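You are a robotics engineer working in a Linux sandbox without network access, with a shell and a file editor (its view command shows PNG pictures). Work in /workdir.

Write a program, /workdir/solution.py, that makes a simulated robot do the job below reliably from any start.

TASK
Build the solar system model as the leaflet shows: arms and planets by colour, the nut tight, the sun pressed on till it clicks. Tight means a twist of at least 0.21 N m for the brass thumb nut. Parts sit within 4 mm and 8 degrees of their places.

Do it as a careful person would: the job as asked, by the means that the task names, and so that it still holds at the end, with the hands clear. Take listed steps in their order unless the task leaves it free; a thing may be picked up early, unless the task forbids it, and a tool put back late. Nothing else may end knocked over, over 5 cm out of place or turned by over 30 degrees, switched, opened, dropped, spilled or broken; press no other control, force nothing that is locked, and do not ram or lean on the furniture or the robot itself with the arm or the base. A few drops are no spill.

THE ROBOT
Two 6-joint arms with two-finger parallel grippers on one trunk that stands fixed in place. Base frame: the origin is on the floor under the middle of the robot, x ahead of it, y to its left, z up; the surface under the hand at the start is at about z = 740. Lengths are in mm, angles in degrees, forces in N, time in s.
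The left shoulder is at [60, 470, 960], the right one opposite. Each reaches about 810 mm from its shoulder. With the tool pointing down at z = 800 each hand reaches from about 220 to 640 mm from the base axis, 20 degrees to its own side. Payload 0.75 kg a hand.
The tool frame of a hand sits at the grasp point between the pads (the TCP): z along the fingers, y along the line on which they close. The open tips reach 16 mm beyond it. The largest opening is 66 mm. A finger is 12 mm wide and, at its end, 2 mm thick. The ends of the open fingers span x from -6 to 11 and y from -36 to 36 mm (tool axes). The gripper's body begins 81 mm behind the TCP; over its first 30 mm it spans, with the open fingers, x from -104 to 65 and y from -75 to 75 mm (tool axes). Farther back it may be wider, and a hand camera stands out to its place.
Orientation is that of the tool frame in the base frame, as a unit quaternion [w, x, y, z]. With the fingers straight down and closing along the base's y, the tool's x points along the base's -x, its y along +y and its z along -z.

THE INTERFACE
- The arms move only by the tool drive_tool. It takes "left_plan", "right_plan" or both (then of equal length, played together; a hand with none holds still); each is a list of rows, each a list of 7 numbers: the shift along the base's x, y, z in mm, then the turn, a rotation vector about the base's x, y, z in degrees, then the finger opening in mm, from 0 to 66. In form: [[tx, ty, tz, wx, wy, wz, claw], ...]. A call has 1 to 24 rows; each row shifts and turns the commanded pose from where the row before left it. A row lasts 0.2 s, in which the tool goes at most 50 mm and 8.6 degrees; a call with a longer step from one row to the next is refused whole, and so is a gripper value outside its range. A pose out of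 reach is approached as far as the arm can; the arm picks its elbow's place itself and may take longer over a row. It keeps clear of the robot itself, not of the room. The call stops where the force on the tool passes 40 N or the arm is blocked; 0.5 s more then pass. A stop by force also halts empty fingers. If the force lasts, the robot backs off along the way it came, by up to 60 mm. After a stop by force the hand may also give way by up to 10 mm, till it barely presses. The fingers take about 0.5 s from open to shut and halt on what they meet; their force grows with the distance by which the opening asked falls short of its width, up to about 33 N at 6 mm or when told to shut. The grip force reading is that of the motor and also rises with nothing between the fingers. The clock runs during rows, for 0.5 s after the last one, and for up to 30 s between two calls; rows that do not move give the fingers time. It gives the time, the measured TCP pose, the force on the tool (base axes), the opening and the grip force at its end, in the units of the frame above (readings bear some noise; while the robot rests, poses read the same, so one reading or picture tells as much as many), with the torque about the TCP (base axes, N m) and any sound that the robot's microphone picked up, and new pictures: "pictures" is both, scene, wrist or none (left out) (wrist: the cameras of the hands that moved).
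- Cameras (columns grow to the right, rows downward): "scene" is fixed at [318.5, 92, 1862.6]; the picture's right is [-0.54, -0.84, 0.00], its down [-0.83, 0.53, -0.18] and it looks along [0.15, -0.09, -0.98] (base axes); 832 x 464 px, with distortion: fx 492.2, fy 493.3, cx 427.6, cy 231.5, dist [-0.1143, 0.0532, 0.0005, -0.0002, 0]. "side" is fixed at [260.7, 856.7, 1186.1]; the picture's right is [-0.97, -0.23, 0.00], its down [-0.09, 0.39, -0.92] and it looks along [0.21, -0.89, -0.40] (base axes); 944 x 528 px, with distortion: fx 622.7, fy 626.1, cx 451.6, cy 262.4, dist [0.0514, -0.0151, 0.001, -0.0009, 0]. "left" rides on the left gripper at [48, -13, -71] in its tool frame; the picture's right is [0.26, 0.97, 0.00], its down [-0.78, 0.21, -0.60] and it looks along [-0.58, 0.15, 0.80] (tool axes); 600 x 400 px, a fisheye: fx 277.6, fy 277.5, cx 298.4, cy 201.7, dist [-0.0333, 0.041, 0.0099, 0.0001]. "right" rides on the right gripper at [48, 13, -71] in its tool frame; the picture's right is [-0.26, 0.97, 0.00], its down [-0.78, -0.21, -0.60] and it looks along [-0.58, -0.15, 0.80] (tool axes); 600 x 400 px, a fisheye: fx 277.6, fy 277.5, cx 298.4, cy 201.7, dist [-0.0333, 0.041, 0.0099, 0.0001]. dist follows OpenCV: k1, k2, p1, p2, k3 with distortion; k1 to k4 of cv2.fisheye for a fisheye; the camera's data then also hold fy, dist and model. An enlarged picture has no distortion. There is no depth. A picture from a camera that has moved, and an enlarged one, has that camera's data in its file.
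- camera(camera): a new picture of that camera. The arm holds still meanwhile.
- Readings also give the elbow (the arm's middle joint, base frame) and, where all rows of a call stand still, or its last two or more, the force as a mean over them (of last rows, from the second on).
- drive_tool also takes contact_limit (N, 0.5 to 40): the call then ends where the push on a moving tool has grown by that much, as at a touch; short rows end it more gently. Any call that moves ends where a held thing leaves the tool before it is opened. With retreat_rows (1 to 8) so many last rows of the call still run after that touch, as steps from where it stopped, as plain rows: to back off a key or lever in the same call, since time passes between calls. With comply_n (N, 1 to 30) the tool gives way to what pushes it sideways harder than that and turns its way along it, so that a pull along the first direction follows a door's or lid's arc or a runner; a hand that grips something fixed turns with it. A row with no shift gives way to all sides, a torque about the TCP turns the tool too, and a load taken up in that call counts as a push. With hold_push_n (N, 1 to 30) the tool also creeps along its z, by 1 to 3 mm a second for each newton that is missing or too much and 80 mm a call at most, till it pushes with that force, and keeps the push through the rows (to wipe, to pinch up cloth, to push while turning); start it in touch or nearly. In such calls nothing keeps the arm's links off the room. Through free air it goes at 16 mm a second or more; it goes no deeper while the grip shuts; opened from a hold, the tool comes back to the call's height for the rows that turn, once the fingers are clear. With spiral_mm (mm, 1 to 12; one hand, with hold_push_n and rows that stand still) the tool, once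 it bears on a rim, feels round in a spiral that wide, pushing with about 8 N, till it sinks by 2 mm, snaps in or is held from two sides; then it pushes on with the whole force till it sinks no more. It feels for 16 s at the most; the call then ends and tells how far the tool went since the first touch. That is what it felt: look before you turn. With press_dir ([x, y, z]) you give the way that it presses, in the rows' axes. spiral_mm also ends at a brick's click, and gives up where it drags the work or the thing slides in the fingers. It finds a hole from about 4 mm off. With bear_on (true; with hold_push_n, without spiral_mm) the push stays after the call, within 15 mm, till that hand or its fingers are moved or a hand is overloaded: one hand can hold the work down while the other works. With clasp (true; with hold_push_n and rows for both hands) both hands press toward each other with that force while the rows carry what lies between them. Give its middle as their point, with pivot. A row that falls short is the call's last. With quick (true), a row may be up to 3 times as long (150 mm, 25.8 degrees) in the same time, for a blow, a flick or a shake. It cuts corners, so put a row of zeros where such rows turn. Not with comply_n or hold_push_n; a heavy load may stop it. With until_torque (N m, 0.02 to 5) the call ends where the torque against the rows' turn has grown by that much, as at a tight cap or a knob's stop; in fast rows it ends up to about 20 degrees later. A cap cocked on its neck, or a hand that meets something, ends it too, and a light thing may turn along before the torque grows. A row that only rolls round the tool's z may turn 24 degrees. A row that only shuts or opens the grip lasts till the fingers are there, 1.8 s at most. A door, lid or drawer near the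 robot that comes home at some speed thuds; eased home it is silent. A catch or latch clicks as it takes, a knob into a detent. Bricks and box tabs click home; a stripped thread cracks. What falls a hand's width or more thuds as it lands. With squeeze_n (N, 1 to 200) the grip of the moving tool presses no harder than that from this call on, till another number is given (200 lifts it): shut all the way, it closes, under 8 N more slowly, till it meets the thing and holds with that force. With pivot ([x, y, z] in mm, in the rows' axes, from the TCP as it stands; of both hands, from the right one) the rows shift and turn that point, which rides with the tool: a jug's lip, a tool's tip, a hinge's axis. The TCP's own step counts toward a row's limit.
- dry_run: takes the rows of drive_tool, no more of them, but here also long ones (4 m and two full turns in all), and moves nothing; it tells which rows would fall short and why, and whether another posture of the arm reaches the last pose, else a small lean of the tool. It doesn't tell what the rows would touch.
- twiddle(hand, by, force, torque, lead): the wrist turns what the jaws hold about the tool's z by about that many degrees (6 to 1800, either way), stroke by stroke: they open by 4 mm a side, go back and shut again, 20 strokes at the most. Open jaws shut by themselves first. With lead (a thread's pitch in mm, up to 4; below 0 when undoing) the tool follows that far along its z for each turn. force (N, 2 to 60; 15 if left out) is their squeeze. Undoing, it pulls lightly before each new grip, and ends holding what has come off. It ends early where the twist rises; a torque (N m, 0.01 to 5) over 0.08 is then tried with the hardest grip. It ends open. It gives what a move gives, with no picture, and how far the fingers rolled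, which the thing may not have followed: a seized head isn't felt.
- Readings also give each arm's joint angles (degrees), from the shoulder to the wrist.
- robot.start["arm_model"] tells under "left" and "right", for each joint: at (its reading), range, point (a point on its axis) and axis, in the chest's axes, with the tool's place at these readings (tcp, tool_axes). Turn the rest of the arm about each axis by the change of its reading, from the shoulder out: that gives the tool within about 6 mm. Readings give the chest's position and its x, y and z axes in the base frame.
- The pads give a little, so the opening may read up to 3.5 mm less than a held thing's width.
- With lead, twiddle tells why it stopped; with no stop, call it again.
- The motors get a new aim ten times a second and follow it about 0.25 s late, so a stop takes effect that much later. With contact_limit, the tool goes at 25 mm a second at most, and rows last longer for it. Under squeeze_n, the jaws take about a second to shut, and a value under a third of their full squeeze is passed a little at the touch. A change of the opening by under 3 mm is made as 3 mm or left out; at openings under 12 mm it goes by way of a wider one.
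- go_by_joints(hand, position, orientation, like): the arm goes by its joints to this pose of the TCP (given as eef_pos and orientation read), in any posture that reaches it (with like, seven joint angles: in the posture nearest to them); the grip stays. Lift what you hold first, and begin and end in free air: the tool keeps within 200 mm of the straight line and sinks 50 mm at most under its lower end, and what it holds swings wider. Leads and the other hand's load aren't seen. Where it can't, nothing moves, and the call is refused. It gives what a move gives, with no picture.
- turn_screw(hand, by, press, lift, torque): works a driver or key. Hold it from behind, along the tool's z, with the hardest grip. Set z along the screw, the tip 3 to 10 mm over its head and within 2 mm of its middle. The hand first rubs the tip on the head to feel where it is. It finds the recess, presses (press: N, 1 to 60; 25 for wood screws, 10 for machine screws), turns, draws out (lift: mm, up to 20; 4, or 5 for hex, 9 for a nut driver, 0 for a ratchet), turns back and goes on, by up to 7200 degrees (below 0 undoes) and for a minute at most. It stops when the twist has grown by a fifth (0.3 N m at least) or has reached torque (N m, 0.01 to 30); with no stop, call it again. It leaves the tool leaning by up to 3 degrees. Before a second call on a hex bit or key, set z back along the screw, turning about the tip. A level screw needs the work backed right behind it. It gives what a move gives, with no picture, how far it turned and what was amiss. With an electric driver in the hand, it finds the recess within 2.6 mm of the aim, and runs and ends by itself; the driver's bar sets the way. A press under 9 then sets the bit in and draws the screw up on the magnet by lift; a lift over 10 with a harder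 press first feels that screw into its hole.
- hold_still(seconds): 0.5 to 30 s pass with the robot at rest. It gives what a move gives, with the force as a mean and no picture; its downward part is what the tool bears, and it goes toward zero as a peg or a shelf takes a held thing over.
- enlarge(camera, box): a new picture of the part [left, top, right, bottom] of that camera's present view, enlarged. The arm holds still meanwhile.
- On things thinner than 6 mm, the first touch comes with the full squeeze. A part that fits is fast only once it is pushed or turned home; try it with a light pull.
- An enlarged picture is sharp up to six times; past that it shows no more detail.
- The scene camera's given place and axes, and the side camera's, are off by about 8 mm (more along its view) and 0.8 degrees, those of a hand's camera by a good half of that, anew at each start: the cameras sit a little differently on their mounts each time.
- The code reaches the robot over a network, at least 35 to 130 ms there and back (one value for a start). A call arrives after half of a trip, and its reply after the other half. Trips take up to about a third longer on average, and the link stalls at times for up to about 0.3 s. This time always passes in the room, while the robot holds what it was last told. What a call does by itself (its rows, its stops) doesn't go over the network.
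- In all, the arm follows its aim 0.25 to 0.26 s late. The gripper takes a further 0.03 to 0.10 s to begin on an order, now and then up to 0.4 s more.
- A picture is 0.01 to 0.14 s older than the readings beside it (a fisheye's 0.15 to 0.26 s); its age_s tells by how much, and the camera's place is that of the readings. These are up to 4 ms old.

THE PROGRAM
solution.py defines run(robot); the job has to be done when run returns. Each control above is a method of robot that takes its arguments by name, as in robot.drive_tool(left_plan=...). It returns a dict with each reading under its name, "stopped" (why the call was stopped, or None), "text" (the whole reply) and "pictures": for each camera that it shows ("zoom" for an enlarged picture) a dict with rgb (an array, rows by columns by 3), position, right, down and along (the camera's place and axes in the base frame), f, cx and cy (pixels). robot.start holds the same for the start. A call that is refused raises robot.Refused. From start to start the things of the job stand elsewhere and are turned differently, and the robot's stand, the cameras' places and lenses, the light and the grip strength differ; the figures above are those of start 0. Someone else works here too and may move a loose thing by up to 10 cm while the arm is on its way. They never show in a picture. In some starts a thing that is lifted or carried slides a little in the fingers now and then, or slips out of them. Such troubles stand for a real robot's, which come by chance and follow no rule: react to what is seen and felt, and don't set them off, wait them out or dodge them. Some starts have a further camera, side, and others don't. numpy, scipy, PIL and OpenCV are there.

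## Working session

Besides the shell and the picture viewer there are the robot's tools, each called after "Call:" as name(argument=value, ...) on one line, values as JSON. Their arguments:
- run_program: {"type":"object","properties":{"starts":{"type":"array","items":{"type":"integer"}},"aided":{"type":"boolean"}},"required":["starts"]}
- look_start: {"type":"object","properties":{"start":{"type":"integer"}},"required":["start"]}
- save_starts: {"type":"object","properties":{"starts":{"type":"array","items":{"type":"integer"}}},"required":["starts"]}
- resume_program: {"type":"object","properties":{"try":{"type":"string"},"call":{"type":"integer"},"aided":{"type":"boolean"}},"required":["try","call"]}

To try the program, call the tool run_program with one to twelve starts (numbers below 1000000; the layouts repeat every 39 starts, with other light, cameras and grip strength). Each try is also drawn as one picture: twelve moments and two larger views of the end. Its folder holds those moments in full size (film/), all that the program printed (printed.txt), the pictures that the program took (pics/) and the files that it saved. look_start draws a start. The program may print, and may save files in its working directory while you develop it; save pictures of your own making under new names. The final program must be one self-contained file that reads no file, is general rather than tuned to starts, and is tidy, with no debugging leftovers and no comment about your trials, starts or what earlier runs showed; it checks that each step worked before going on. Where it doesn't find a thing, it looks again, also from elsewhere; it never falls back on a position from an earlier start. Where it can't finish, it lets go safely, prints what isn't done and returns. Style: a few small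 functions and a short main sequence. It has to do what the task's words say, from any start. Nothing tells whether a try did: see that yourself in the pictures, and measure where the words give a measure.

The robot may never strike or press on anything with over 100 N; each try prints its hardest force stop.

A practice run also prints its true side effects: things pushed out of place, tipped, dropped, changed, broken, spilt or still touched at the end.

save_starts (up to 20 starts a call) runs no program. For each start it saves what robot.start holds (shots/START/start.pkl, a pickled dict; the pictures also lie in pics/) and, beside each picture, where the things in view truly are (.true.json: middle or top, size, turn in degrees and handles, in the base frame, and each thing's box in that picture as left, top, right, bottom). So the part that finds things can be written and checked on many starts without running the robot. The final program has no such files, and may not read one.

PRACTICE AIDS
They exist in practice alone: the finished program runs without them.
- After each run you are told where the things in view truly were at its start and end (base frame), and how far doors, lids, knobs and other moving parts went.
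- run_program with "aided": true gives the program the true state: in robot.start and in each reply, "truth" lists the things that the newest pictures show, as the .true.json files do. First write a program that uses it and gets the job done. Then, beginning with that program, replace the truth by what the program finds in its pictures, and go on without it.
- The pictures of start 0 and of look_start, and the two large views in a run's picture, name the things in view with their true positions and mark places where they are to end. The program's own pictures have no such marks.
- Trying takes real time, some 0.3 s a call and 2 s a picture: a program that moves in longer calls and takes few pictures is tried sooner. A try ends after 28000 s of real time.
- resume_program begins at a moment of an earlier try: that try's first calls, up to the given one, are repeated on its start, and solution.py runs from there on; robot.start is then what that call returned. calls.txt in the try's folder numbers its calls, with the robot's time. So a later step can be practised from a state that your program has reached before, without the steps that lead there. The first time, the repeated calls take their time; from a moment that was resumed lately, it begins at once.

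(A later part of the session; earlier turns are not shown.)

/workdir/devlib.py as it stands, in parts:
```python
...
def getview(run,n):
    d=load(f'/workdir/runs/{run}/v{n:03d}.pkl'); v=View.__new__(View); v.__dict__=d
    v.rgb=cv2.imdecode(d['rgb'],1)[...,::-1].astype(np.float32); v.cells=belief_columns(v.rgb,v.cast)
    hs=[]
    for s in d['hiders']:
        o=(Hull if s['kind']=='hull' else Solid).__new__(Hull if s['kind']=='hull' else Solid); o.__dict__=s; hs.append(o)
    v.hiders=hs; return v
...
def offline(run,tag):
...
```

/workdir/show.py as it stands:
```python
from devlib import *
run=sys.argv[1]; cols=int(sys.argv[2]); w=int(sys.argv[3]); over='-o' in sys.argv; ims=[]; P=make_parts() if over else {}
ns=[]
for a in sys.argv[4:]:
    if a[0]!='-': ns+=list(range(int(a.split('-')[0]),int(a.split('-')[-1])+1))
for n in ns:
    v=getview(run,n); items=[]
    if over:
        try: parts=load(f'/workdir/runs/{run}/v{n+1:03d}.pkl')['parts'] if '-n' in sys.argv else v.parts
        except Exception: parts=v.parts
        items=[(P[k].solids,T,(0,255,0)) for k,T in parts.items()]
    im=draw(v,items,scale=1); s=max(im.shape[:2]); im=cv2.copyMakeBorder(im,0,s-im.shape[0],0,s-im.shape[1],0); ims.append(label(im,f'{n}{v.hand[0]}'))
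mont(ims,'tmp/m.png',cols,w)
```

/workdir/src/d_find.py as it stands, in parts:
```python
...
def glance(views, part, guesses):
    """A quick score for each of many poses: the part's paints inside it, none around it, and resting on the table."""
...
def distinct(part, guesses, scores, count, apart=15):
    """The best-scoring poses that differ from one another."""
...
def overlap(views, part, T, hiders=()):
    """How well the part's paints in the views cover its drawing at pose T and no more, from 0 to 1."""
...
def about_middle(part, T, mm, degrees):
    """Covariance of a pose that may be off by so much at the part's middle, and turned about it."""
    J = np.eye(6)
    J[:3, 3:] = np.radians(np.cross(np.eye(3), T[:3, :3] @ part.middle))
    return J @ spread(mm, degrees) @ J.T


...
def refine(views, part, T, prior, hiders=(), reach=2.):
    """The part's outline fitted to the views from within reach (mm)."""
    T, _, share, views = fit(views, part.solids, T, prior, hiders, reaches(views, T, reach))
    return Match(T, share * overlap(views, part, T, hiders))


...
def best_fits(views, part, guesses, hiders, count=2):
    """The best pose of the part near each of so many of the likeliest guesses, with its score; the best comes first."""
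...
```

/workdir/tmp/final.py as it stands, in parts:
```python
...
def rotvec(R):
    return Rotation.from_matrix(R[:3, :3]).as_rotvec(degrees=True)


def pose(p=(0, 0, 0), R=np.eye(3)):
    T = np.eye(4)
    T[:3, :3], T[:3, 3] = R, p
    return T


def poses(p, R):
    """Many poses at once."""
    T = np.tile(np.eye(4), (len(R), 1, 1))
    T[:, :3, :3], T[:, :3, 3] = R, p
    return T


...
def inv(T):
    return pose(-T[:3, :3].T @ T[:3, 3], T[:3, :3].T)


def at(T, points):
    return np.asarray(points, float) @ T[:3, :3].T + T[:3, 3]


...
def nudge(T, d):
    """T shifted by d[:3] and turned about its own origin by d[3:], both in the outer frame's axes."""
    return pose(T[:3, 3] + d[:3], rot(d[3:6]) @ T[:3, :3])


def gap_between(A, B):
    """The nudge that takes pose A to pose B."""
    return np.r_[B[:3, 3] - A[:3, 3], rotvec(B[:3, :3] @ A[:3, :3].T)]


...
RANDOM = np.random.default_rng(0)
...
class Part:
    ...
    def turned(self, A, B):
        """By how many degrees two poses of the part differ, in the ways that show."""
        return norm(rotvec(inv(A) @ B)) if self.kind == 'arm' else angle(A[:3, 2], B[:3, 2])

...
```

```bash
cd /workdir && W=200 ./lv 049_start88 3170 3400; sed -n '/^def come_to/,$p' src/j_skills.py
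```

```text
3196 pic 310 right
3196 pic 311 left
3196 arm jupiter arm [(0.26,0.48,0.8),0.06,0.13,-5.7),0.26,0.48,0.8),0.26,0.48,0.8),0.26,0.48,0.8),0.1,0.21,3.9))]
3196 support 0.48 [-0.2 -0.2 -1.1 -0.1 -0.1 -0.1]
3196 stem jupiter 3.52 1.79 2.41
3196 measure 0.25 [-1.4 0.8 0.8 0.5 -0.5 0 ] [-1.3 0 28.8] 1
3208 pic 312 left
3208 arm jupiter arm [(0.27,0.53,0.7),0.04,0.1,-6.7),0.17,0.34,0.0),0.27,0.53,0.7),0.27,0.53,0.7),0.04,0.12,7.9))]
3208 support 0.53 [-0.3 -0.1 -0.8 -0.2 -0.1 0 ]
3208 stem jupiter 7.02 4.73 1.12
3208 measure 0.26 [-0.1 1.1 1.3 0.4 -1.5 0 ] [0.3 -0.5 27.6] 2
3208 leeway 8
3213 hover 0.61 [0.2 0.3 3.2]
3215 entry [1.1 0.5 -3.5]
3217 pushed [1.4 0.9 -0.1]
3217 pic 313 right
3217 pic 314 left
3217 arm jupiter arm [(0.09,0.61,0.4),0.01,0.05,-5.6),0.09,0.61,0.3),0.09,0.62,0.4),0.0,0.3,6.8),0.0,0.29,9.8))]
3217 support 0.61 [0.3 0.4 -0.2 0 0 0.2]
3217 stem jupiter 1.32 1.32 4.91
3217 measure 0.21 [-1.4 -0.2 0 1.2 -1.9 0 ] [0.6 0.9 -0.9] 1
3217 let go [7, 9, 12]
3224 pic 315 left
3224 pic 316 right
3224 arm jupiter arm [(0.44,0.76,0.4))]
3224 support 0.76 [0.3 0.5 0.1 -0.1 0 0.3]
3224 stem jupiter -0.09 -0.09 4.70
3224 CHECK jupiter 0.36 [-0.2 -0.1 -0.9 0.7 0 0 ]
3224 STATE jupiter
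3231 pic 317 right
3236 pic 318 right
3236 locate ring 2 0.23 [510.2 -381.5 763.4] 0 0.65
3245 pic 319 right
3245 locate ring 3 0.31 [510.1 -381.6 763.7] 0 0.34
3245 PLAN ring 700 1.04 (right c0.5 p[0 0 2.] w58.0 z[0 0 -1.] lean3 o66.0) (right c0.5 p[0 0 2.] w58.0 z[0 0 -1.] lean3 o66.0)
3274 pic 320 right
3274 last look 0.88 [0 -0.3 0.1 0.1 -0.1 0 ]
3279 close in [2.1 0.7 1.2 -0.2 -0.5 0.5]
3284 gap 54.90 58.00 [0.1 -0.2 0.9 0.9 0.4 0 ]
3287 STATE ring_picked
3287 ONWARD -1.48 (right c0.5 p[0 0 2.] w58.0 z[0 0 -1.] lean3 o66.0)
3313 pic 321 right
3313 pic 322 left
3313 arm saturn arm [(0.17,0.21,-0.1),0.05,0.07,-11.2),0.05,0.07,-8.4),0.11,0.13,0.4),0.17,0.21,-0.1),0.12,0.14,2.7),0.06,0.09,9.7),0.05,0.08,14.0))]
3313 support 0.21 [-1.5 -1.3 -1.1 0.2 0 0.3]
3313 TROUBLE the saturn is not where it was
3336 pic 323 left
3336 locate base 0.09 [-8.5 6.2 0 0 0 13.8]
3346 pic 324 left
3346 locate base 0.59 [0.3 -0.1 0 0 0 0.1]
3346 ONWARD -1.45 (right c0.5 p[0 0 2.] w58.0 z[0 0 -1.] lean3 o66.0)
3367 REPLY drive_tool stopped in row 14 (right hand): the held thing left the tool
3367 TROUBLE the ring slipped out of the right hand
3372 REPLY drive_tool None heard: thud
3372 pic 325 right
3372 locate base 0.49 [-0.7 -0.4 0 0 0 0 ]
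3376 pic 326 right
3380 pic 327 right
3380 locate ring 2 0.03 [251.7 -306.6 758.4] 41 56.39
3385 pic 328 scene
3385 picked out ring 0.09 0.09 [432.4 634.4 741.8] 5
3392 pic 329 left
3399 pic 330 left
3399 locate ring 2 0.02 [417.8 663.2 749.1] 12 33.11
def come_to(part, hold, views):
    """Brings the open fingers round a part, after a last look from close by. Returns the part's pose as it is seen."""
    hand, G = hold.hand, inv(part.T) @ hold.T @ hold.grasp.G
    hand.opening, hiders = hold.opening, hand.bench.solids(part)
    park(hand.other)
    travel(hand, above_clutter(hand, part.T @ G, -(part.T @ G)[:3, 2]))
    hand.line_to(part.T @ G @ pose(-30 * Z), within=2, rest=2)
    view = hand.picture(at(part.T, hold.grasp.point), min(part.size + 15, 55))
    T = refine([view] + views[-2:], part, part.T, about_middle(part, part.T, 3, 3), hiders, 3.).T
    note('last look', overlap([view], part, T, hiders), gap_between(part.T, T))
    if overlap([view], part, T, hiders) < .3:
        raise Trouble(f'the {part.name} is no longer where it was')
    close_in(hand, T @ G)
    return T


def pick(part, hold, views):
    """Takes a part from where it rests and lifts it."""
    hand = hold.hand
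    part.put(come_to(part, hold, views))
    take(hand, part, hold.grasp)
    start = hand.T
    hand.line_to(pose(22 * Z) @ start, within=4, tries=2, mm=8)
    hand.line_to(above_clutter(hand, start, Z), within=8, tries=2, mm=20)


def let_go(hand, play):
    part, hand.held = hand.held, None
    if part.carrier is hand:
        part.put(part.T)
    hand.set_opening(hand.reads('finger_gap') + 2 * play + 1)


def watch(hand, goal, earlier=()):
    """Puts the other hand where its camera sees the held part and the place that it is to go to, from a new side."""
    bench, part, other = hand.bench, hand.held, hand.other
    near, other.opening = part.core[np.linalg.norm(part.core - part.foot, axis=1) < 45], OPEN
    points, across = np.vstack([at(part.T, near), at(goal, near[::3]) + 4 * Z]), hand.T[:3, 1]

    def wish(sights, q):
        return ((angle(sights, -Z) - 65) / 20) ** 2 + (np.abs(sights @ across) - .7) ** 2 * 4 + sameness(sights, points, earlier)

    final = goal @ inv(part.local)
    avoid = [s for back in (0, 70) for s in hand.solids(final @ pose(-back * Z), part.grasp.width + 12)]
    travel(other, vantage(other, points, bench.solids(part, part.on) + hand.solids(), wish, (150, 330), avoid=avoid), rest=3)


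def in_hand(hand, part, mm, degrees):
    """Covariance of a held part's pose: it may have slid and turned between the pads."""
    J, R = np.eye(6), block_diag(hand.T[:3, :3], hand.T[:3, :3])
    J[:3, 3:] = np.radians(np.cross(np.eye(3), part.T[:3, :3] @ part.grasp.point))
    tilt = degrees if part.stemmed else degrees / 2
    return J @ R @ spread([mm, mm / 2, mm], [tilt, degrees, tilt]) @ R.T @ J.T


def sight_support(bench, part, views):
    """The pose of what a part goes on, and the views shifted to agree on it."""
    on, prior, hiders = part.on, spread([3, 3, 1.5], [.3, .3, 2]), placed(part.solids, part.T)
    below = [on.on, on] if part.kind == 'ring' else [on]
    views = [view.behind(bench.solids(part, *below)) for view in views]
    if on is bench.base:
        T, _, share, views = fit(views, on.solids, on.T, prior, hiders, reaches(views, part.T, 4))
    else:
        T, share, views = sight_arm(views, below, prior, hiders)
    note('support', share, gap_between(below[0].T, T))
    if share < .25:
        raise Trouble(f'the {on.name} is not where it was')
    if on is bench.base:
        on.put(upright(T))
    for view in views:
        view.slack = .15
    return T @ inv(below[0].T) @ on.T, views


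def shows_stem(view, part, T, goal):
    """Whether nothing hides a ball's stem or the pin that it is to go on."""
    eye, points = view.T[:3, 3], np.array([at(T, part.foot + 4 * Z), at(goal, part.foot + 4 * Z)])
    hiders = placed(part.solids[:1] + part.solids[2:], T) + view.hiders
    return (cast(hiders, eye, unit(points - eye))[1] > np.linalg.norm(points - eye, axis=1) - 6).all()


def measure(hand):
    """Makes out with both cameras how the hand holds its part, and where the part's seat is. Returns the latter.
    The other camera looks from further sides until a ball's stem shows plainly from two, or is seen to be on its pin."""
    bench, part = hand.bench, hand.held
    target, radius = at(part.T, part.foot), 60 if part.on is bench.base else 48
    pictures = [hand.picture(target, radius)]
    for count in range(3):
        if count:
            watch(hand, tool_for(part, part.goal, 0) @ part.local, pictures)
        pictures.append(hand.other.picture(target, radius))
        on, views = sight_support(bench, part, pictures)
        hiders = placed(part.on.solids, on)
        T, _, plain = aim_stem(views, part, track(views, part, part.T, in_hand(hand, part, 2, 4), hiders), hiders, part.T)
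        offset = at(T, part.foot) - at(on @ part.seat, part.foot)
        note('measure', _, gap_between(part.T, T), offset, sum(shows_stem(view, part, T, on @ part.seat) for view in views))
        if not part.stemmed or norm(offset * [2, 2, 1]) < 5 or plain and sum(shows_stem(view, part, T, on @ part.seat) for view in views) > 1:
            break
    part.put(T, hand)
    return on @ part.seat


def hand_over(giver, hold):
    """Passes the held part to the other hand."""
    part, taker, G = giver.held, hold.hand, hold.grasp.G
    T = meeting(present_hold(giver), hold)
    if T is None:
        raise Trouble(f'the hands find no place to pass the {part.name}')
    taker.opening = min(hold.grasp.width + 14, OPEN)
    travel(giver, T @ inv(part.local))
    giver.line_to(T @ inv(part.local), within=5)
    travel(taker, part.T @ G @ pose(-70 * Z))
    taker.line_to(part.T @ G @ pose(-35 * Z), within=2, rest=2)
    views = [h.picture(at(part.T, hold.grasp.point), min(part.size + 15, 55)) for h in (taker, giver)]
    T = aim_stem(views, part, track(views, part, part.T, about_middle(part, part.T, 3, 4)), (), part.T).T
    note('handover look', gap_between(part.T, T))
    shifted = part.turned(T, part.T) > 15 or norm(at(T, hold.grasp.point) - at(part.T, hold.grasp.point)) > 15
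    part.put(T, giver)
    if shifted:
        raise Trouble(f'the {part.name} has shifted in the fingers')
    close_in(taker, T @ G)
    take(taker, part, hold.grasp)
    let_go(giver, 6)
    giver.line_to(giver.T @ pose(-20 * Z), within=4, tries=2, mm=9)
    giver.line_to(giver.T @ pose(-60 * Z), within=8, tries=1)


def pass_on(part):
    """Passes a held part between the hands until it is held so that it can be seated; returns that hold."""
    for _ in range(6):
        hold = onward(part.carrier)
        if hold.hand is part.carrier:
            return hold
        hand_over(part.carrier, hold)
    raise Trouble(f'no grip will do to seat the {part.name}')


def tool_for(part, goal, lift):
    """The tool pose that holds the part so high over its goal; a round part keeps the way that it is turned."""
    if part.kind != 'arm':
        goal = goal @ turn(rotvec(inv(goal) @ part.T) * Z)
    return pose(lift * Z) @ goal @ inv(part.local)


def bring(hold):
    """Carries the held part to a little above its seat, where the other hand's camera watches it."""
    hand, part = hold.hand, hold.hand.held
    park(hand.other)
    tool = pose((part.stroke + 11) * Z) @ hold.T @ inv(part.local)
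    travel(hand, above_clutter(hand, tool, Z))
    hand.line_to(above_clutter(hand, tool, Z), within=5, tries=2)
    hand.line_to(tool, within=2, tries=2)
    watch(hand, hold.T)


def go_down(hand, goal, attempt):
    """Lines the held part up just over its seat and lowers it; it is pushed only where it does not plainly bear on a rim.
    Returns whether the hand has gone down as far as the part slides freely."""
    part = hand.held
    miss = hand.line_to(tool_for(part, goal, part.stroke + 2), within=.9, tries=7, point=at(part.local, part.foot), weights=(1, 1, .4, .3, .3, .3))
    note('hover', miss, part.offset(goal) - part.stroke * Z)
    if miss > 3:
        return False
    hand.along([pose((part.stroke - 6 - part.offset(goal)[2]) * Z) @ hand.T], mm=2)
    note('entry', part.offset(goal) - part.stroke * Z)
    on_rim = part.offset(goal)[2] > part.stroke - 3.5
    if on_rim and attempt % 3 == 2 and not part.stemmed:
        hand.push(5, .6, spiral_mm=3)
    elif on_rim and norm(part.offset(goal)[:2]) > 2.4:
        return False
    for feel in range(3):
        if feel:
            hand.push(5, .6, spiral_mm=1)
        hand.push(5, .6 + max(part.offset(goal)[2] - part.proud, 0) / 11)
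        note('pushed', part.offset(goal))
        if not part.proud + 5 < part.offset(goal)[2] < part.stroke - 12:
            break
    return part.offset(goal)[2] < part.proud + 5


def insert(hand):
    """Puts the held part on its seat, and sees that it is on before the hand lets go; after a miss it lifts it and tries again."""
    part, held, room = hand.held, hand.held.local, Room(hand.bench.solids(hand.held) + hand.bench.walls())
    for attempt in range(8):
        goal = measure(hand)
        if part.turned(part.local, held) > 12 or norm((part.local - held)[:3, 3]) > 8:
            raise Trouble(f'the {part.name} has shifted in the fingers')
        tool = tool_for(part, goal, 3)
        note('leeway', leeway(hand, room, tool, hand.solve(tool), part.grasp.width + 6))
        if leeway(hand, room, tool, hand.solve(tool), part.grasp.width + 6) < -1.5:
            raise Trouble(f'the {hand.name} hand has no room to seat the {part.name}')
        if go_down(hand, goal, attempt) and part.rise(measure(hand)) < min(part.proud + 6, part.stroke - 5):
            return
        hand.line_to(pose((part.stroke + 6 - part.offset(goal)[2]) * Z) @ hand.T, within=3, tries=2, mm=6, rest=2)
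    raise Trouble(f'the {part.name} does not go on to its seat')


def sight_seated(views, part, on):
    """The pose of a part that has been put on its seat but may not be down all the way; on is the pose of its support."""
    goal, hiders = on @ part.seat, placed(part.on.solids, on)
    prior = about_middle(part, goal, 2, 2)
    found = [refine(views, part, pose(rise * Z) @ goal, prior, hiders) for rise in np.arange(0, min(part.stroke, 16), 3.5)]
    found.append(track(views, part, pose(part.proud * Z) @ goal, prior, hiders))
    return aim_stem(views, part, max(found, key=lambda match: match.score), hiders, goal)


def seat(hold):
    """Brings the held part to its seat, lets go of it and notes where it is then seen."""
    hand, part, bench = hold.hand, hold.hand.held, hold.hand.bench
    bring(hold)
    insert(hand)
    room = Room(bench.solids(part) + bench.walls())
    wide = [play for play in (7, 9, 12) if leeway(hand, room, hand.T, hand.joints(), min(part.grasp.width + 2 * play, OPEN)) > 3.5]
    note('let go', wide)
    let_go(hand, max([(hold.opening - hold.grasp.width) / 2] + wide))
    withdraw(hand)
    views = [h.picture(at(part.goal, part.middle), min(part.size + 20, 70)) for h in bench.hands]
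    on, views = sight_support(bench, part, views)
    T, score, _ = sight_seated(views, part, on)
    note('CHECK', part.name, score, gap_between(on @ part.seat, T))
    part.put(part.on.T @ inv(on) @ T)
    if score < .06:
        raise Trouble(f'the {part.name} is not to be seen in its place')


def hold_from_above(hand, part, point, tool_point, opening, lean):
    """The hold with a point of the tool at a point of a part on its seat; the fingers may lean by so many degrees."""
    choices = [Grasp(pose(point - R @ tool_point, R), point, opening - 2, angle(R[:, 2], -Z) / 6) for R in random_axes(200, lean)]
    room = Room(hand.bench.solids(part) + hand.bench.walls() + hand.bench.snags)
    return cheapest(holds(hand, choices, part.goal[None], 0., room, (1,), lambda grasp: TABLE))


def approach(hold):
    """Brings a hand's open fingers to a hold."""
    hand, T = hold.hand, hold.T @ hold.grasp.G
    hand.opening = hold.opening
    travel(hand, T @ pose(-70 * Z))
    hand.line_to(T @ pose(-45 * Z))
    close_in(hand, T)


def press(bench, part, forces):
    """Presses a part down with the fingertips, with one force after the other until it clicks. Returns whether it did."""
    (level, gap), bench.clicked = part.crown, False
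    point = (level + part.offset(part.goal)[2] + 4) * Z
    hold = cheapest(hold_from_above(hand, part, point, [2.75, 0, 16], gap, 30) for hand in bench.hands)
    if hold.T is None:
        raise Trouble(f'no hand gets at the {part.name} from above')
    hand = hold.hand
    park(hand.other)
    approach(hold)
    for force in forces:
        if not bench.clicked:
            hand.push(force, 2)
            note('press', force, at(hand.T, [2.75, 0, 16]) - at(part.goal, level * Z), np.array(hand.reads('contact_force')), hand.reads('finger_gap'))
    hand.line_to(pose(15 * Z) @ hand.T, tries=1, mm=6)
    withdraw(hand)
    return bench.clicked


def lying_over(bench, part):
    """The loose parts that would be lifted along with this one."""
    way = np.vstack([at(part.T, part.skin) + lift * Z for lift in (10, 18, 26)])
    return [other for other in bench.loose() if other is not part and distances(placed(other.solids, other.T), way).min() < -2]


def fetch(bench, part, views):
    """Picks a loose part up so that it can be seated; if no hand can, it is first laid where both get at it."""
    for other in lying_over(bench, part):
        clear_away(bench, other)
        views = locate(bench, part)
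    hold = plan(bench, part)
    if hold is None:
        clear_away(bench, part, bench.hands)
        raise Trouble(f'no hand can bring the {part.name} to its place')
    pick(part, hold, views)
    save(bench, part.name + ' picked')


def install(bench, part):
    """Gets a part from wherever it is on to its seat. A ball that rests with its middle over its pin can only be on that pin."""
    if not part.carrier:
        views = locate(bench, part)
        if norm((part.T - part.goal)[:3, 3]) < 25 and part.on is not bench.base:
            with contextlib.suppress(Trouble):
                sight_support(bench, part, views)
        if part.stemmed and norm((part.T - part.goal)[:3, 3]) < 7:
            part.put(pose(part.centre))
        if part.rise(part.goal) > part.stroke - 5:
            fetch(bench, part, views)
        elif part.rise(part.goal) > part.proud + 2.5 and part.crown:
            press(bench, part, (6,) if part.kind == 'ring' else (6, 12))
            locate(bench, part)
    if part.carrier:
        seat(pass_on(part))
    if part.rise(part.goal) > part.proud + 2.5:
        raise Trouble(f'the {part.name} does not sit in its place')
    part.put(part.goal @ pose(part.rise(part.goal) * bool(part.proud) * Z), part.on)


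def askew(arm):
    """How far an arm has swivelled, as the shift of its pin."""
    return at(arm.T, arm.tip) - at(arm.goal, arm.tip)


def straighten(bench, arm):
    """Swivels an arm back into line: the fingers shut on its planet, across the arm, a little beyond where that ought to be."""
    top, way = bench.load(arm)[-1], -unit(askew(arm))
    back = pose(way * min(1.6 * norm(askew(arm)), norm(askew(arm)) + 2.2))
    choices = [grasp for grasp in grasps(bench, top) if grasp.width > 15 and abs(grasp.G[1, 1]) > .9]
    room, found = Room(bench.solids(*bench.load(arm)[1:]) + bench.walls() + bench.snags), []
    for hand in bench.hands:
        ends = [holds(hand, choices, T[None], 0., room, (7, 4), lambda grasp: TABLE + 22) for T in (top.T, back @ top.T)]
        found += [a._replace(cost=a.cost + b.cost, opening=min(a.opening, b.opening)) for a, b in zip(*ends) if a.cost + b.cost < np.inf]
    if found:
        hold = cheapest(found)
        note('straighten', arm.name, askew(arm), brief(hold))
        hand, T = hold.hand, back @ come_to(top, hold, []) @ hold.grasp.G
        hand.line_to(T, within=.8, tries=4, mm=3, weights=(1, 1, .5, .3, .3, .3))
        hand.set_opening(0)
        hand.line_to(pose(way * (hand.miss(T)[:3] @ way)) @ hand.T, within=1, tries=3, mm=3, weights=(1, 1, 1, .2, .2, .2))
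        note('centred', hand.miss(T), hand.miss(T)[:3] @ way, hand.reads('finger_gap'))
        hand.set_opening(hold.opening)
        arm.put(arm.goal, arm.on)
        withdraw(hand)
```

```bash
cd /workdir && ./py show.py 049_start82 4 300 174 175 177 178 180 181 184 185 -o >/dev/null; cp tmp/m.png tmp/m1.png; ./py show.py 049_start88 4 320 320 321 322 323 -o > /dev/null; cp tmp/m.png tmp/m2.png; sed -n '/^def locate(/,/^def look_over/p' src/i_look.py; grep -n -A32 '^def sight_arm' src/*.py | cut -d- -f3-
```

```text
def locate(bench, part):
    """Finds a loose part, where it was or else anywhere on the table. Returns close views that show it."""
    for search in (None, overview, overview, sweep, overview, sweep):
        if search:
            pick_out(bench, [part], search(bench))
        if part.local is not None and (views := look_closely(bench, part)):
            part.misses = []
            return views
    raise Hopeless(f'the {part.name} is nowhere to be seen')


def sight_arm(views, parts, prior, hiders):
    """The pose of an arm with the parts on it, the share of their outline seen, and the views shifted to agree on it.
    An arm may swivel in its socket; by how much it has is noted."""
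    arm, found = parts[0], []
    tops = [s for part in parts[1:] for s in placed(part.solids, inv(arm.T) @ part.T)]
    swivels = np.degrees(np.arange(-20, 21, 5) / arm.tip[0])
    for guess in [arm.T, *(arm.goal @ turn(swivel * Z) for swivel in swivels[np.abs(swivels) < 8])]:
        T, _, share, shifted = fit(views, arm.solids + tops, guess, prior, hiders, reaches(views, guess @ pose(arm.tip), 4))
        found.append((share * overlap(shifted, arm, T, placed(tops, T) + hiders), T, share, shifted))
        if found[0][0] > .4:
            break
    note('  arm', arm.name, [(round(f[0], 2), round(f[2], 2), round(at(inv(arm.goal) @ f[1], arm.tip)[1], 1)) for f in found])
    _, T, share, shifted = max(found, key=lambda sighting: sighting[0])
    if share > .25:
        arm.put(arm.goal @ turn(bearing(at(inv(arm.goal) @ T, arm.tip)) * Z), arm.on)
    return T, share, shifted


def look_over(bench, parts):
src/i_look.py:252:def sight_arm(views, parts, prior, hiders):
    """The pose of an arm with the parts on it, the share of their outline seen, and the views shifted to agree on it.
    An arm may swivel in its socket; by how much it has is noted."""
    arm, found = parts[0], []
    tops = [s for part in parts[1:] for s in placed(part.solids, inv(arm.T) @ part.T)]
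    swivels = np.degrees(np.arange(-20, 21, 5) / arm.tip[0])
    for guess in [arm.T, *(arm.goal @ turn(swivel * Z) for swivel in swivels[np.abs(swivels) < 8])]:
        T, _, share, shifted = fit(views, arm.solids + tops, guess, prior, hiders, reaches(views, guess @ pose(arm.tip), 4))
        found.append((share * overlap(shifted, arm, T, placed(tops, T) + hiders), T, share, shifted))
        if found[0][0] > .4:
            break
    note('  arm', arm.name, [(round(f[0], 2), round(f[2], 2), round(at(inv(arm.goal) @ f[1], arm.tip)[1], 1)) for f in found])
    _, T, share, shifted = max(found, key=lambda sighting: sighting[0])
    if share > .25:
        arm.put(arm.goal @ turn(bearing(at(inv(arm.goal) @ T, arm.tip)) * Z), arm.on)
    return T, share, shifted


def look_over(bench, parts):
    """Looks at the model from above. It notes how the arms have swivelled; parts that do not show in their places count as loose again."""
    view, base = overview(bench)[0], bench.base
    view.slack = 4
    T, _, _, views = fit([view], base.solids, base.T, spread(.1, [.1, .1, 1]), placed(bench.fitted(), base.T))
    views[0].slack = .3
    base.put(upright(T))
    for arm in bench.arms():
        sight_arm(views, bench.load(arm), spread([1, 1, .3], [.1, .1, 2]), bench.solids(*bench.load(arm)))
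    note('look over', {part.name: round(overlap(views, part, part.T, bench.solids(part)), 2) for part in parts})
    for part in [part for part in parts if overlap(views, part, part.T, bench.solids(part)) < .3]:
        part.put(part.T)
```

View /workdir/tmp/m1.png

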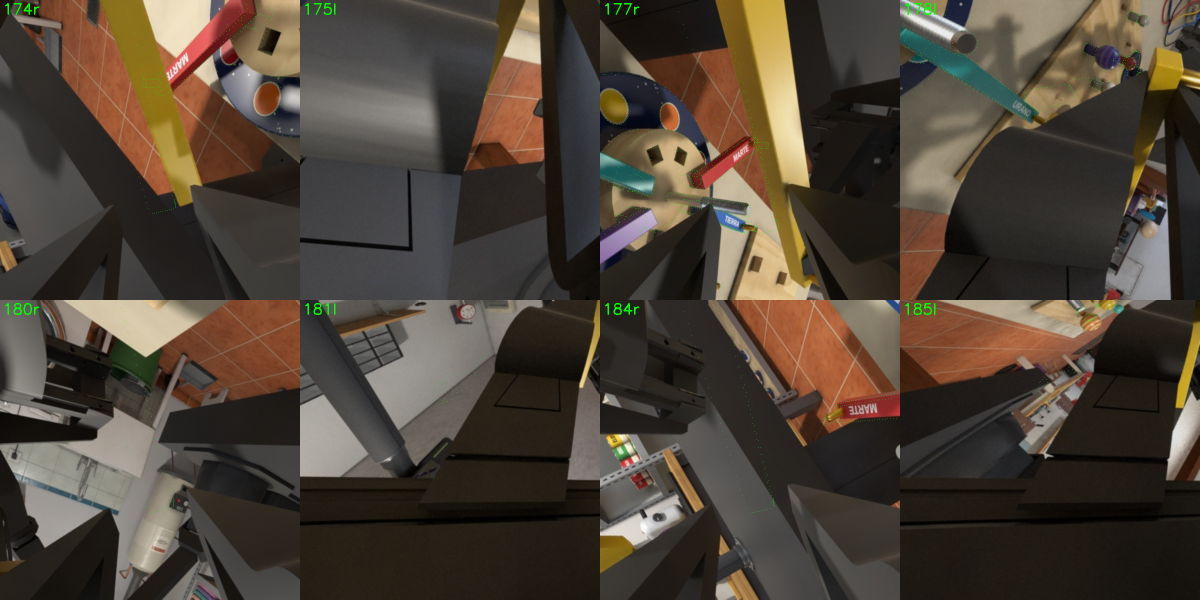

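View /workdir/tmp/m2.png

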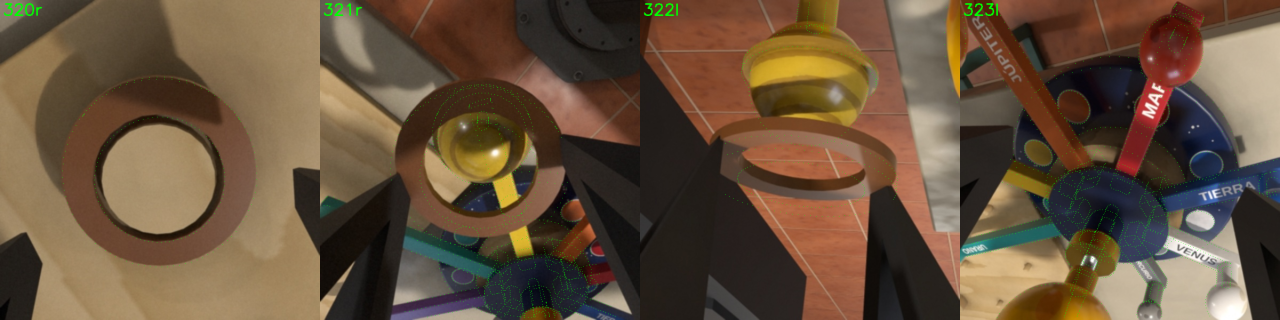

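```bash
cd /workdir && for f in track refine overlap about_middle; do sed -n "/^def $f(/,/^def /p" src/[cde]_*.py src/i_*.py | head -n -2; done
```

```text
def track(views, part, T, prior, hiders=()):
    """The pose of a part that is thought to be at T, but may have slid or turned by much more than the prior says."""
    near = refine(views, part, T, prior, hiders, 3.)
    guesses = np.array([nudge(T, step) for step in RANDOM.multivariate_normal(np.zeros(6), 25 * prior, 800)])
    far = best_fits(views, part, guesses, hiders)[0]
    return far if far.score > 1.2 * near.score + .02 else near


# ---------------------------------------------------------------- the parts
TABLE, BOARD = 740., 8.
HUB_TOP, POST_TOP, SOCKET_RING, BAR, PEG, PIN, BOSS, NUT = 40., 108., 31., 10., 15., 14., 22., 14.
PROUD = {'nut': 7.5, 'sun': 1.}  # how far over their seats these parts stay until they are screwed or pressed down
PLANETS = {  # colour of the arm and of the ball, length of the arm, radius of the ball; in their order round the base
    'mercury': ('grey', 'stone', 53, 9), 'venus': ('white', 'white', 66, 12), 'earth': ('blue', 'blue', 79, 12.5),
    'mars': ('red', 'rust', 92, 10.5), 'jupiter': ('orange', 'amber', 107, 23), 'saturn': ('yellow', 'gold', 123, 19),
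    'uranus': ('teal', 'teal', 139, 16), 'neptune': ('purple', 'purple', 155, 15.5)}

# Where a part can be gripped: between two of its points, so wide, closing along the axes marked, with the fingers leaning
# so freely from its upright, and with that point so far along the fingers (from the deepest hold to the slightest).
Handle = namedtuple('Handle', 'start end width closing lean depths cost')
MAKESHIFT = 2.  # handles that cost so much only serve to get a part out of a tight or far corner


class Part:
    """A part's shape, the ways in which it may rest and be gripped, its seat in the model and where it is now.
    It goes down on to its seat by its stroke. Its crown is the level and the gap at which fingertips can press on it."""

    def __init__(self, name, kind, solids, handles=(), rests=((0, 0, 0),), on=None, seat=np.eye(4), stroke=0., crown=None):
        self.name, self.kind, self.solids, self.colour = name, kind, solids, solids[0].colour
        self.handles, self.rests, self.on, self.seat = handles, np.array([rot(r) for r in rests]), on, seat
        self.stroke, self.crown, self.proud, self.stemmed = stroke, crown, PROUD.get(kind, 0.), kind in ('ball', 'sun')
        self.carrier, self.local, self.grasp, self.grasps, self.misses, self.fast = None, None, None, [], [], not self.proud
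        self.foot = min(s.T[2, 3] - s.half[2] for s in solids) * Z
        painted = [s for s in solids if s.colour != 'unknown']
        cores = [cloud([s], -2.5, -min(.8, s.half[2] / 2), 50 if s is solids[0] else 12) for s in painted]
        for hole in solids[-1:] * (kind in ('ring', 'nut')):
            cores[0] = cores[0][np.hypot(*cores[0][:, :2].T) > hole.half[0] + 1]
        self.core = np.vstack(cores)
        self.core_paints = np.repeat([PAINT[s.colour] for s in painted], [len(c) for c in cores])
        self.halo, self.skin = cloud(solids, 3, 6, 60), cloud(solids, -.5, 0, 240)
        self.middle, half = solids[0].T[:3, 3], solids[0].half
        self.size = np.linalg.norm(self.skin - self.middle, axis=1).max()
        self.area = 3.5 * half[0] * half[1]
        self.marks = self.middle + np.diag([half[0] * (kind in ('arm', 'base')), 0, 30])
        self.spins = spins(kind)
        self.wobble = np.minimum(250 / np.array([max(half[1:]), max(half[::2]), max(half[:2])]), 15)

    @property
    def T(self):
        return self.carrier.T @ self.local if self.carrier else self.local

    @property
    def centre(self):
        return at(self.T, self.middle)

    @property
    def goal(self):
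        return self.on.T @ self.seat

    @property
    def seated(self):
        return self.carrier is self.on

    @property
    def tip(self):
        """The foot of an arm's pin, in its own frame."""
        return self.solids[2].T[:3, 3] * [1, 1, 0] + BAR * Z

    def turned(self, A, B):
        """By how many degrees two poses of the part differ, in the ways that show."""
        return norm(rotvec(inv(A) @ B)) if self.kind == 'arm' else angle(A[:3, 2], B[:3, 2])

    def offset(self, goal):
        """How far the part's foot is from where it is at the goal."""
        return at(self.T, self.foot) - at(goal, self.foot)

    def rise(self, goal):
        """How high the part stands over its goal; infinitely high if it is not in line with it."""
        offset = self.offset(goal)
        return offset[2] if norm(offset[:2]) < 5.5 and offset[2] > -5 and self.turned(self.T, goal) < 20 else np.inf

    def put(self, T, carrier=None):
        """Notes the part's pose, and the hand or the part that it moves with."""
        self.carrier, self.local = carrier, inv(carrier.T) @ T if carrier else T

def refine(views, part, T, prior, hiders=(), reach=2.):
    """The part's outline fitted to the views from within reach (mm)."""
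    T, _, share, views = fit(views, part.solids, T, prior, hiders, reaches(views, T, reach))
    return Match(T, share * overlap(views, part, T, hiders))

def overlap(views, part, T, hiders=()):
    """How well the part's paints in the views cover its drawing at pose T and no more, from 0 to 1."""
    both, either = 0., 1e-6
    for view in views:
        uv = view.pixels(at(T, part.halo))
        low, high = uv.min(0), uv.max(0)
        low, high = low - .15 * (high - low).max(), high + .15 * (high - low).max()
        grid = np.stack(np.meshgrid(*np.linspace(low, high, 60).T), -1).reshape(-1, 2)
        grid = grid[view.inside(grid)]
        if len(grid):
            world = placed(part.solids, T) + list(hiders) + view.hiders
            first, _, normals = cast(world, view.T[:3, 3], view.rays(grid))
            paints, cells = paints_seen(world, first, normals), view.cell(grid)
            own = (first < len(part.solids)) & (paints != UNKNOWN)
            both += BELIEF[paints[own], cells[own]].sum()
            either += own.sum() + (BELIEF[PAINT[part.colour], cells[first < 0]] ** 2).sum()
    return both / either

def about_middle(part, T, mm, degrees):
    """Covariance of a pose that may be off by so much at the part's middle, and turned about it."""
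    J = np.eye(6)
    J[:3, 3:] = np.radians(np.cross(np.eye(3), T[:3, :3] @ part.middle))
    return J @ spread(mm, degrees) @ J.T
```

```bash
cd /workdir && sed -n "/^def best_fits(/,/^def /p" src/d_find.py; grep -n 'CLUTTER *=\|CLUTTER,' src/g_bench.py | head -3; cat > tmp/t1.py <<'E'
from devlib import *
b=offline('049_start82','saturn_arm_picked')
part=b.parts['saturn arm']
for ns in ((174,175),):
    views=[getview('049_start82',n) for n in ns]
    T=views[0].parts['saturn arm']; prior=about_middle(part,T,3,4)
    near=refine(views,part,T,prior,(),3.); print('near',round(near.score,2),gap_between(T,near.T),overlap(views,part,near.T))
    for k in range(4):
        guesses = np.array([nudge(T, step) for step in RANDOM.multivariate_normal(np.zeros(6), 25 * prior, 800)])
        for f in best_fits(views,part,guesses,()): print(k,round(f.score,2),round(part.turned(f.T,T)),at(inv(T)@f.T,part.grasp.point)-part.grasp.point,at(inv(T)@f.T,8*X)-8*X)
for ns in ((177,178),(180,181),(184,185)):
    views=[getview('049_start82',n) for n in ns]; T=views[0].parts['saturn arm']; print(ns,overlap(views,part,T))
E
./py tmp/t1.py; grep -h 'handover look' runs/04[5679]*/log.txt | wc -l;  grep -h -A1 'handover look' runs/04[45679]*/log.txt | grep -B1 TROUBLE | cut -c1-110
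```

```text
def best_fits(views, part, guesses, hiders, count=2):
    """The best pose of the part near each of so many of the likeliest guesses, with its score; the best comes first."""
    guesses, scores = climb(views, part, distinct(part, guesses, glance(views, part, guesses), 5 * count, 25))
    found = []
    for T in distinct(part, guesses, scores, count, 25):
        T = fit(views, part.solids[:1], T, about_middle(part, T, 4, 12), hiders, reaches(views, T, 3.))[0]
        found.append(max((refine(views, part, T, about_middle(part, T, 3, 15), hiders) for T in variants(views, part, T, hiders)),
                         key=lambda match: match.score))
    return sorted(found, key=lambda match: -match.score)


def find(views, part, where, hiders=(), count=2):
4:CLUTTER = TABLE + 75  # whatever lies loose on the table or the boards stays below this level
near 0.01 [ 0.36 -0.05 -1.03  0.95 -1.37  2.36] 0.13205898772143038
0 0.28 173 [-101.48  -11.79  -28.01] [ 80.3    2.42 -24.41]
0 0.11 177 [-65.75  -8.41  -6.7 ] [-36.18 -16.21 -68.73]
1 0.19 19 [-9.52 -3.73 20.24] [ -3.27 -11.73  -7.39]
1 0.16 44 [-40.59  -5.42  19.46] [-12.21 -13.85 -41.38]
2 0.28 172 [-99.57 -11.17 -22.36] [82.24  0.52 -9.65]
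2 0.18 37 [-54.39  -6.38  -9.09] [-33.57  -9.5  -62.29]
3 0.18 177 [-49.44  -8.93  23.14] [-19.38  -9.15 -39.8 ]
3 0.13 41 [-53.97  -6.97  -4.88] [-32.31  -8.77 -59.14]
(177, 178) 0.01466126952065568
(180, 181) 0.0020103846047047963
(184, 185) 0.003501966897212169
266
[1292 c357 t836] handover look [-5.5  3.7  3.  -8.2 62.4 30.5]
[1292 c357 t836] TROUBLE the mars arm has shifted in the fingers
--
[1607 c444 t1016] handover look [-51.7  69.1   7.3 128.5 113.4  29.8]
[1607 c444 t1016] TROUBLE the mars arm has shifted in the fingers
--
[1678 c462 t1056] handover look [-0.1 20.7 17.8  7.5 -2.1 -7.7]
[1678 c462 t1056] TROUBLE the mars arm has shifted in the fingers
--
[2037 c616 t1309] handover look [  -6.9  126.1   15.4 -174.4   -7.3  -11.4]
[2037 c616 t1309] TROUBLE the uranus arm has shifted in the fingers
--
[2152 c643 t1371] handover look [  1.2 -24.2 -17.3 -15.8   7.1 172. ]
[2152 c643 t1371] TROUBLE the uranus arm has shifted in the fingers
--
[6068 c1309 t2672] handover look [-17.1 -22.1  26.6  26.1  28.1  39.1]
[6068 c1309 t2672] TROUBLE the mercury has shifted in the fingers
--
[2384 c784 t1640] handover look [  9.2  -5.8   4.3 -15.3  -2.1  12.8]
[2384 c784 t1640] TROUBLE the jupiter arm has shifted in the fingers
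--
[1180 c361 t836] handover look [ -6.6  89.2  53.6 -21.2 -90.  150.6]
[1180 c361 t836] TROUBLE the mars arm has shifted in the fingers
--
[1921 c690 t1501] handover look [ 68.1  65.8  11.8 -72.8 146.1 -57.5]
[1921 c690 t1501] TROUBLE the saturn arm has shifted in the fingers
--
[1991 c710 t1548] handover look [ -75.2  -22.2  -26.  -107.4  119.2  -65.5]
[1991 c710 t1548] TROUBLE the saturn arm has shifted in the fingers
```

```bash
cd /workdir && for f in distinct glance climb; do sed -n "/^def $f(/,/^def /p" src/d_find.py | head -n -2; done; cat > tmp/t1.py <<'E'
from devlib import *
import glob,time,re
cases=[]
for f in sorted(glob.glob('runs/04[45679]_*/log.txt')):
    L=open(f).read().split('\n'); tag=None; first=False
    for i,l in enumerate(L):
        if 'STATE' in l: tag=l.split()[-1]; first=True
        if 'handover look' in l and first and tag.endswith('arm_picked'):
            first=False; cases.append((f.split('/')[1],tag,[int(x.split()[4]) for x in L[i-2:i]],'TROUBLE' in L[i+1],l.split('look')[1]))
bad=[c for c in cases if c[3]]; print(len(cases),len(bad))
def swung(views,part,T,tool,hiders=()):
    pivot=pose(at(T,part.grasp.point),tool[:3,:3])
    steps=RANDOM.normal(0,[7,1.5,7,3,25,3],(3000,6))
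    guesses=pivot@poses(steps[:,:3],Rotation.from_rotvec(steps[:,3:],degrees=True).as_matrix())@inv(pivot)@T
    out=[]
    for g in distinct(part,guesses,glance(views,part,guesses),4,6):
        m=refine(views,part,g,about_middle(part,g,2,2),hiders,3.)
        out.append(m)
    m=max(out,key=lambda m:m.score); d=inv(pivot)@m.T@inv(T)@pivot
    return m,np.r_[d[:3,3],rotvec(d)]
for run,tag,ns,tr,old in bad+cases[::16]:
    b=offline(run,tag); part=b.parts[tag[:-7].replace('_',' ')]
    views=[getview(run,n) for n in ns]; T=views[0].parts[part.name]
    near=refine(views,part,T,about_middle(part,T,3,4),(),3.); t=time.time()
    m,d=swung(views,part,T,views[0].tools[part.carrier.name])
    print(run,part.name,ns,tr,'near %.2f ov %.2f far %.2f ov %.2f'%(near.score,overlap(views,part,near.T),m.score,overlap(views,part,m.T)),d.round(1),round(time.time()-t,1))
E
./py tmp/t1.py | tr -s ' '
```

```text
def distinct(part, guesses, scores, count, apart=15):
    """The best-scoring poses that differ from one another."""
    marks = np.einsum('nij,kj->nki', guesses[:, :3, :3], part.marks) + guesses[:, None, :3, 3]
    chosen, scores = [], scores.copy()
    while len(chosen) < count and scores.max() > -1:
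        chosen.append(scores.argmax())
        scores[np.linalg.norm(marks - marks[chosen[-1]], axis=2).max(1) < apart] = -1
    return guesses[chosen]

def glance(views, part, guesses):
    """A quick score for each of many poses: the part's paints inside it, none around it, and resting on the table."""
    points = np.einsum('nij,kj->nki', guesses[:, :3, :3], np.vstack([part.core, part.halo])) + guesses[:, None, :3, 3]
    paints = np.r_[part.core_paints, [PAINT[part.colour]] * len(part.halo)]
    weights = np.r_[np.full(len(part.core), 1 / len(part.core)), np.full(len(part.halo), -.5 / len(part.halo))]
    score = 0.
    for view in views:
        uv = view.pixels(points)
        score = score + (BELIEF[paints, view.cell(uv)] * view.inside(uv)) @ weights / len(views)
    lowest = points[:, :len(part.core), 2].min(1) - TABLE
    return score - .01 * np.maximum(-lowest - 2, 0) - .001 * np.maximum(lowest - 14, 0)

def climb(views, part, guesses):
    """Each pose improved by random steps of falling size; returns the poses and their scores."""
    n, tries = len(guesses), 30
    for size in (1, 1, .7, .7, .5, .5, .35, .25):
        step = RANDOM.normal(0, size, (n, tries, 6)) * (RANDOM.random((n, tries, 6)) < .5) * (np.arange(tries) > 0)[:, None]
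        turns = Rotation.from_rotvec((step[..., 3:] * part.wobble).reshape(-1, 3), degrees=True).as_matrix()
        trial = np.repeat(guesses @ pose(part.middle), tries, 0)
        trial[:, :3, 3] += 4 * step[..., :3].reshape(-1, 3)
        trial[:, :3, :3] = trial[:, :3, :3] @ turns
        trial = trial @ pose(-part.middle)
        scores = glance(views, part, trial).reshape(n, tries)
        guesses = trial.reshape(n, tries, 4, 4)[np.arange(n), scores.argmax(1)]
    return guesses, scores.max(1)

292 4
044_start119 mars arm [118, 119] True near 0.05 ov 0.28 far 0.09 ov 0.32 [ 14.8 -3.9 -11.5 -1.7 -51. 4.3] 0.4
044_start89 uranus arm [159, 160] True near 0.62 ov 0.97 far 0.47 ov 0.91 [ 10. -0.6 -3.6 0. -12.4 1.7] 0.4
046_start62 jupiter arm [183, 184] True near 0.07 ov 0.42 far 0.27 ov 0.53 [-1.6 0. 1.2 -0.8 4.7 -2.2] 0.4
049_start82 saturn arm [174, 175] True near 0.01 ov 0.15 far 0.45 ov 0.65 [-0.3 0.1 0.5 0.3 7.1 0.2] 0.4
044_start114 mars arm [112, 113] False near 0.44 ov 0.79 far 0.44 ov 0.80 [ 0.1 1. -0.5 -3.5 2.2 -1.2] 0.5
044_start124 mercury arm [135, 136] False near 0.48 ov 0.76 far 0.52 ov 0.77 [ 0.8 0.5 -0.9 0.1 -5.6 0.6] 0.5
044_start17 jupiter arm [192, 193] False near 0.44 ov 0.72 far 0.46 ov 0.72 [ 0.6 0.1 -0. 1. 1.4 0.4] 0.4
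044_start89 neptune arm [148, 149] False near 0.60 ov 0.87 far 0.29 ov 0.71 [ 9.4 1.2 1.7 1.6 -25.1 2.2] 0.4
045_start21 jupiter arm [217, 218] False near 0.51 ov 0.87 far 0.51 ov 0.87 [ 0.1 0.4 -0.9 0.3 0.4 0.4] 0.4
045_start24 uranus arm [175, 176] False near 0.57 ov 0.94 far 0.57 ov 0.95 [-0.7 0.1 0. 1.9 0.6 0.1] 0.3
045_start27 mars arm [121, 122] False near 0.40 ov 0.79 far 0.40 ov 0.80 [0.6 0.3 1.9 0.1 0.3 0.3] 0.4
046_start202 mars arm [92, 93] False near 0.47 ov 0.86 far 0.48 ov 0.86 [-2.2 0.1 0.9 0. -0.2 -0.2] 0.4
046_start31 saturn arm [177, 178] False near 0.56 ov 0.77 far 0.61 ov 0.78 [ 0.2 -0.1 0.6 -2.1 0.3 -0.1] 0.4
046_start62 venus arm [117, 118] False near 0.39 ov 0.74 far 0.40 ov 0.74 [ 0.6 0.1 0.1 0.8 -1.2 -0.1] 0.5
046_start65 jupiter arm [211, 212] False near 0.57 ov 0.81 far 0.57 ov 0.81 [ 0.2 -0.1 -0.6 -0.8 -0. 0.2] 0.4
047_start37 mars arm [111, 112] False near 0.48 ov 0.85 far 0.49 ov 0.85 [ 0.6 0.1 0.3 -0.8 -0.3 -0.3] 0.4
047_start48 mercury arm [156, 157] False near 0.42 ov 0.74 far 0.43 ov 0.74 [-1.5 -1.7 -0.5 0.4 -1.3 0. ] 0.5
047_start73 mars arm [98, 99] False near 0.40 ov 0.70 far 0.43 ov 0.71 [-1.4 -0.4 0.1 1.1 0.2 -0.3] 0.4
047_start94 uranus arm [170, 171] False near 0.68 ov 0.93 far 0.68 ov 0.92 [-0.1 -0.4 0.5 0.2 -0.1 0. ] 0.4
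049_start120 jupiter arm [189, 190] False near 0.44 ov 0.69 far 0.43 ov 0.67 [-0.2 -0.4 -1. -1.3 0.1 -1.2] 0.4
049_start77 jupiter arm [169, 170] False near 0.27 ov 0.49 far 0.26 ov 0.48 [-1.1 -0.6 0.9 -0.8 -0.7 -0.2] 0.4
049_start83 mercury arm [144, 145] False near 0.46 ov 0.77 far 0.46 ov 0.76 [-0.8 0.1 -0.2 0.5 -1.7 0.6] 0.5
049_start90 venus arm [121, 122] False near 0.33 ov 0.56 far 0.33 ov 0.56 [-0.3 -0.8 0.2 -2.6 -0.1 0.2] 0.5
```

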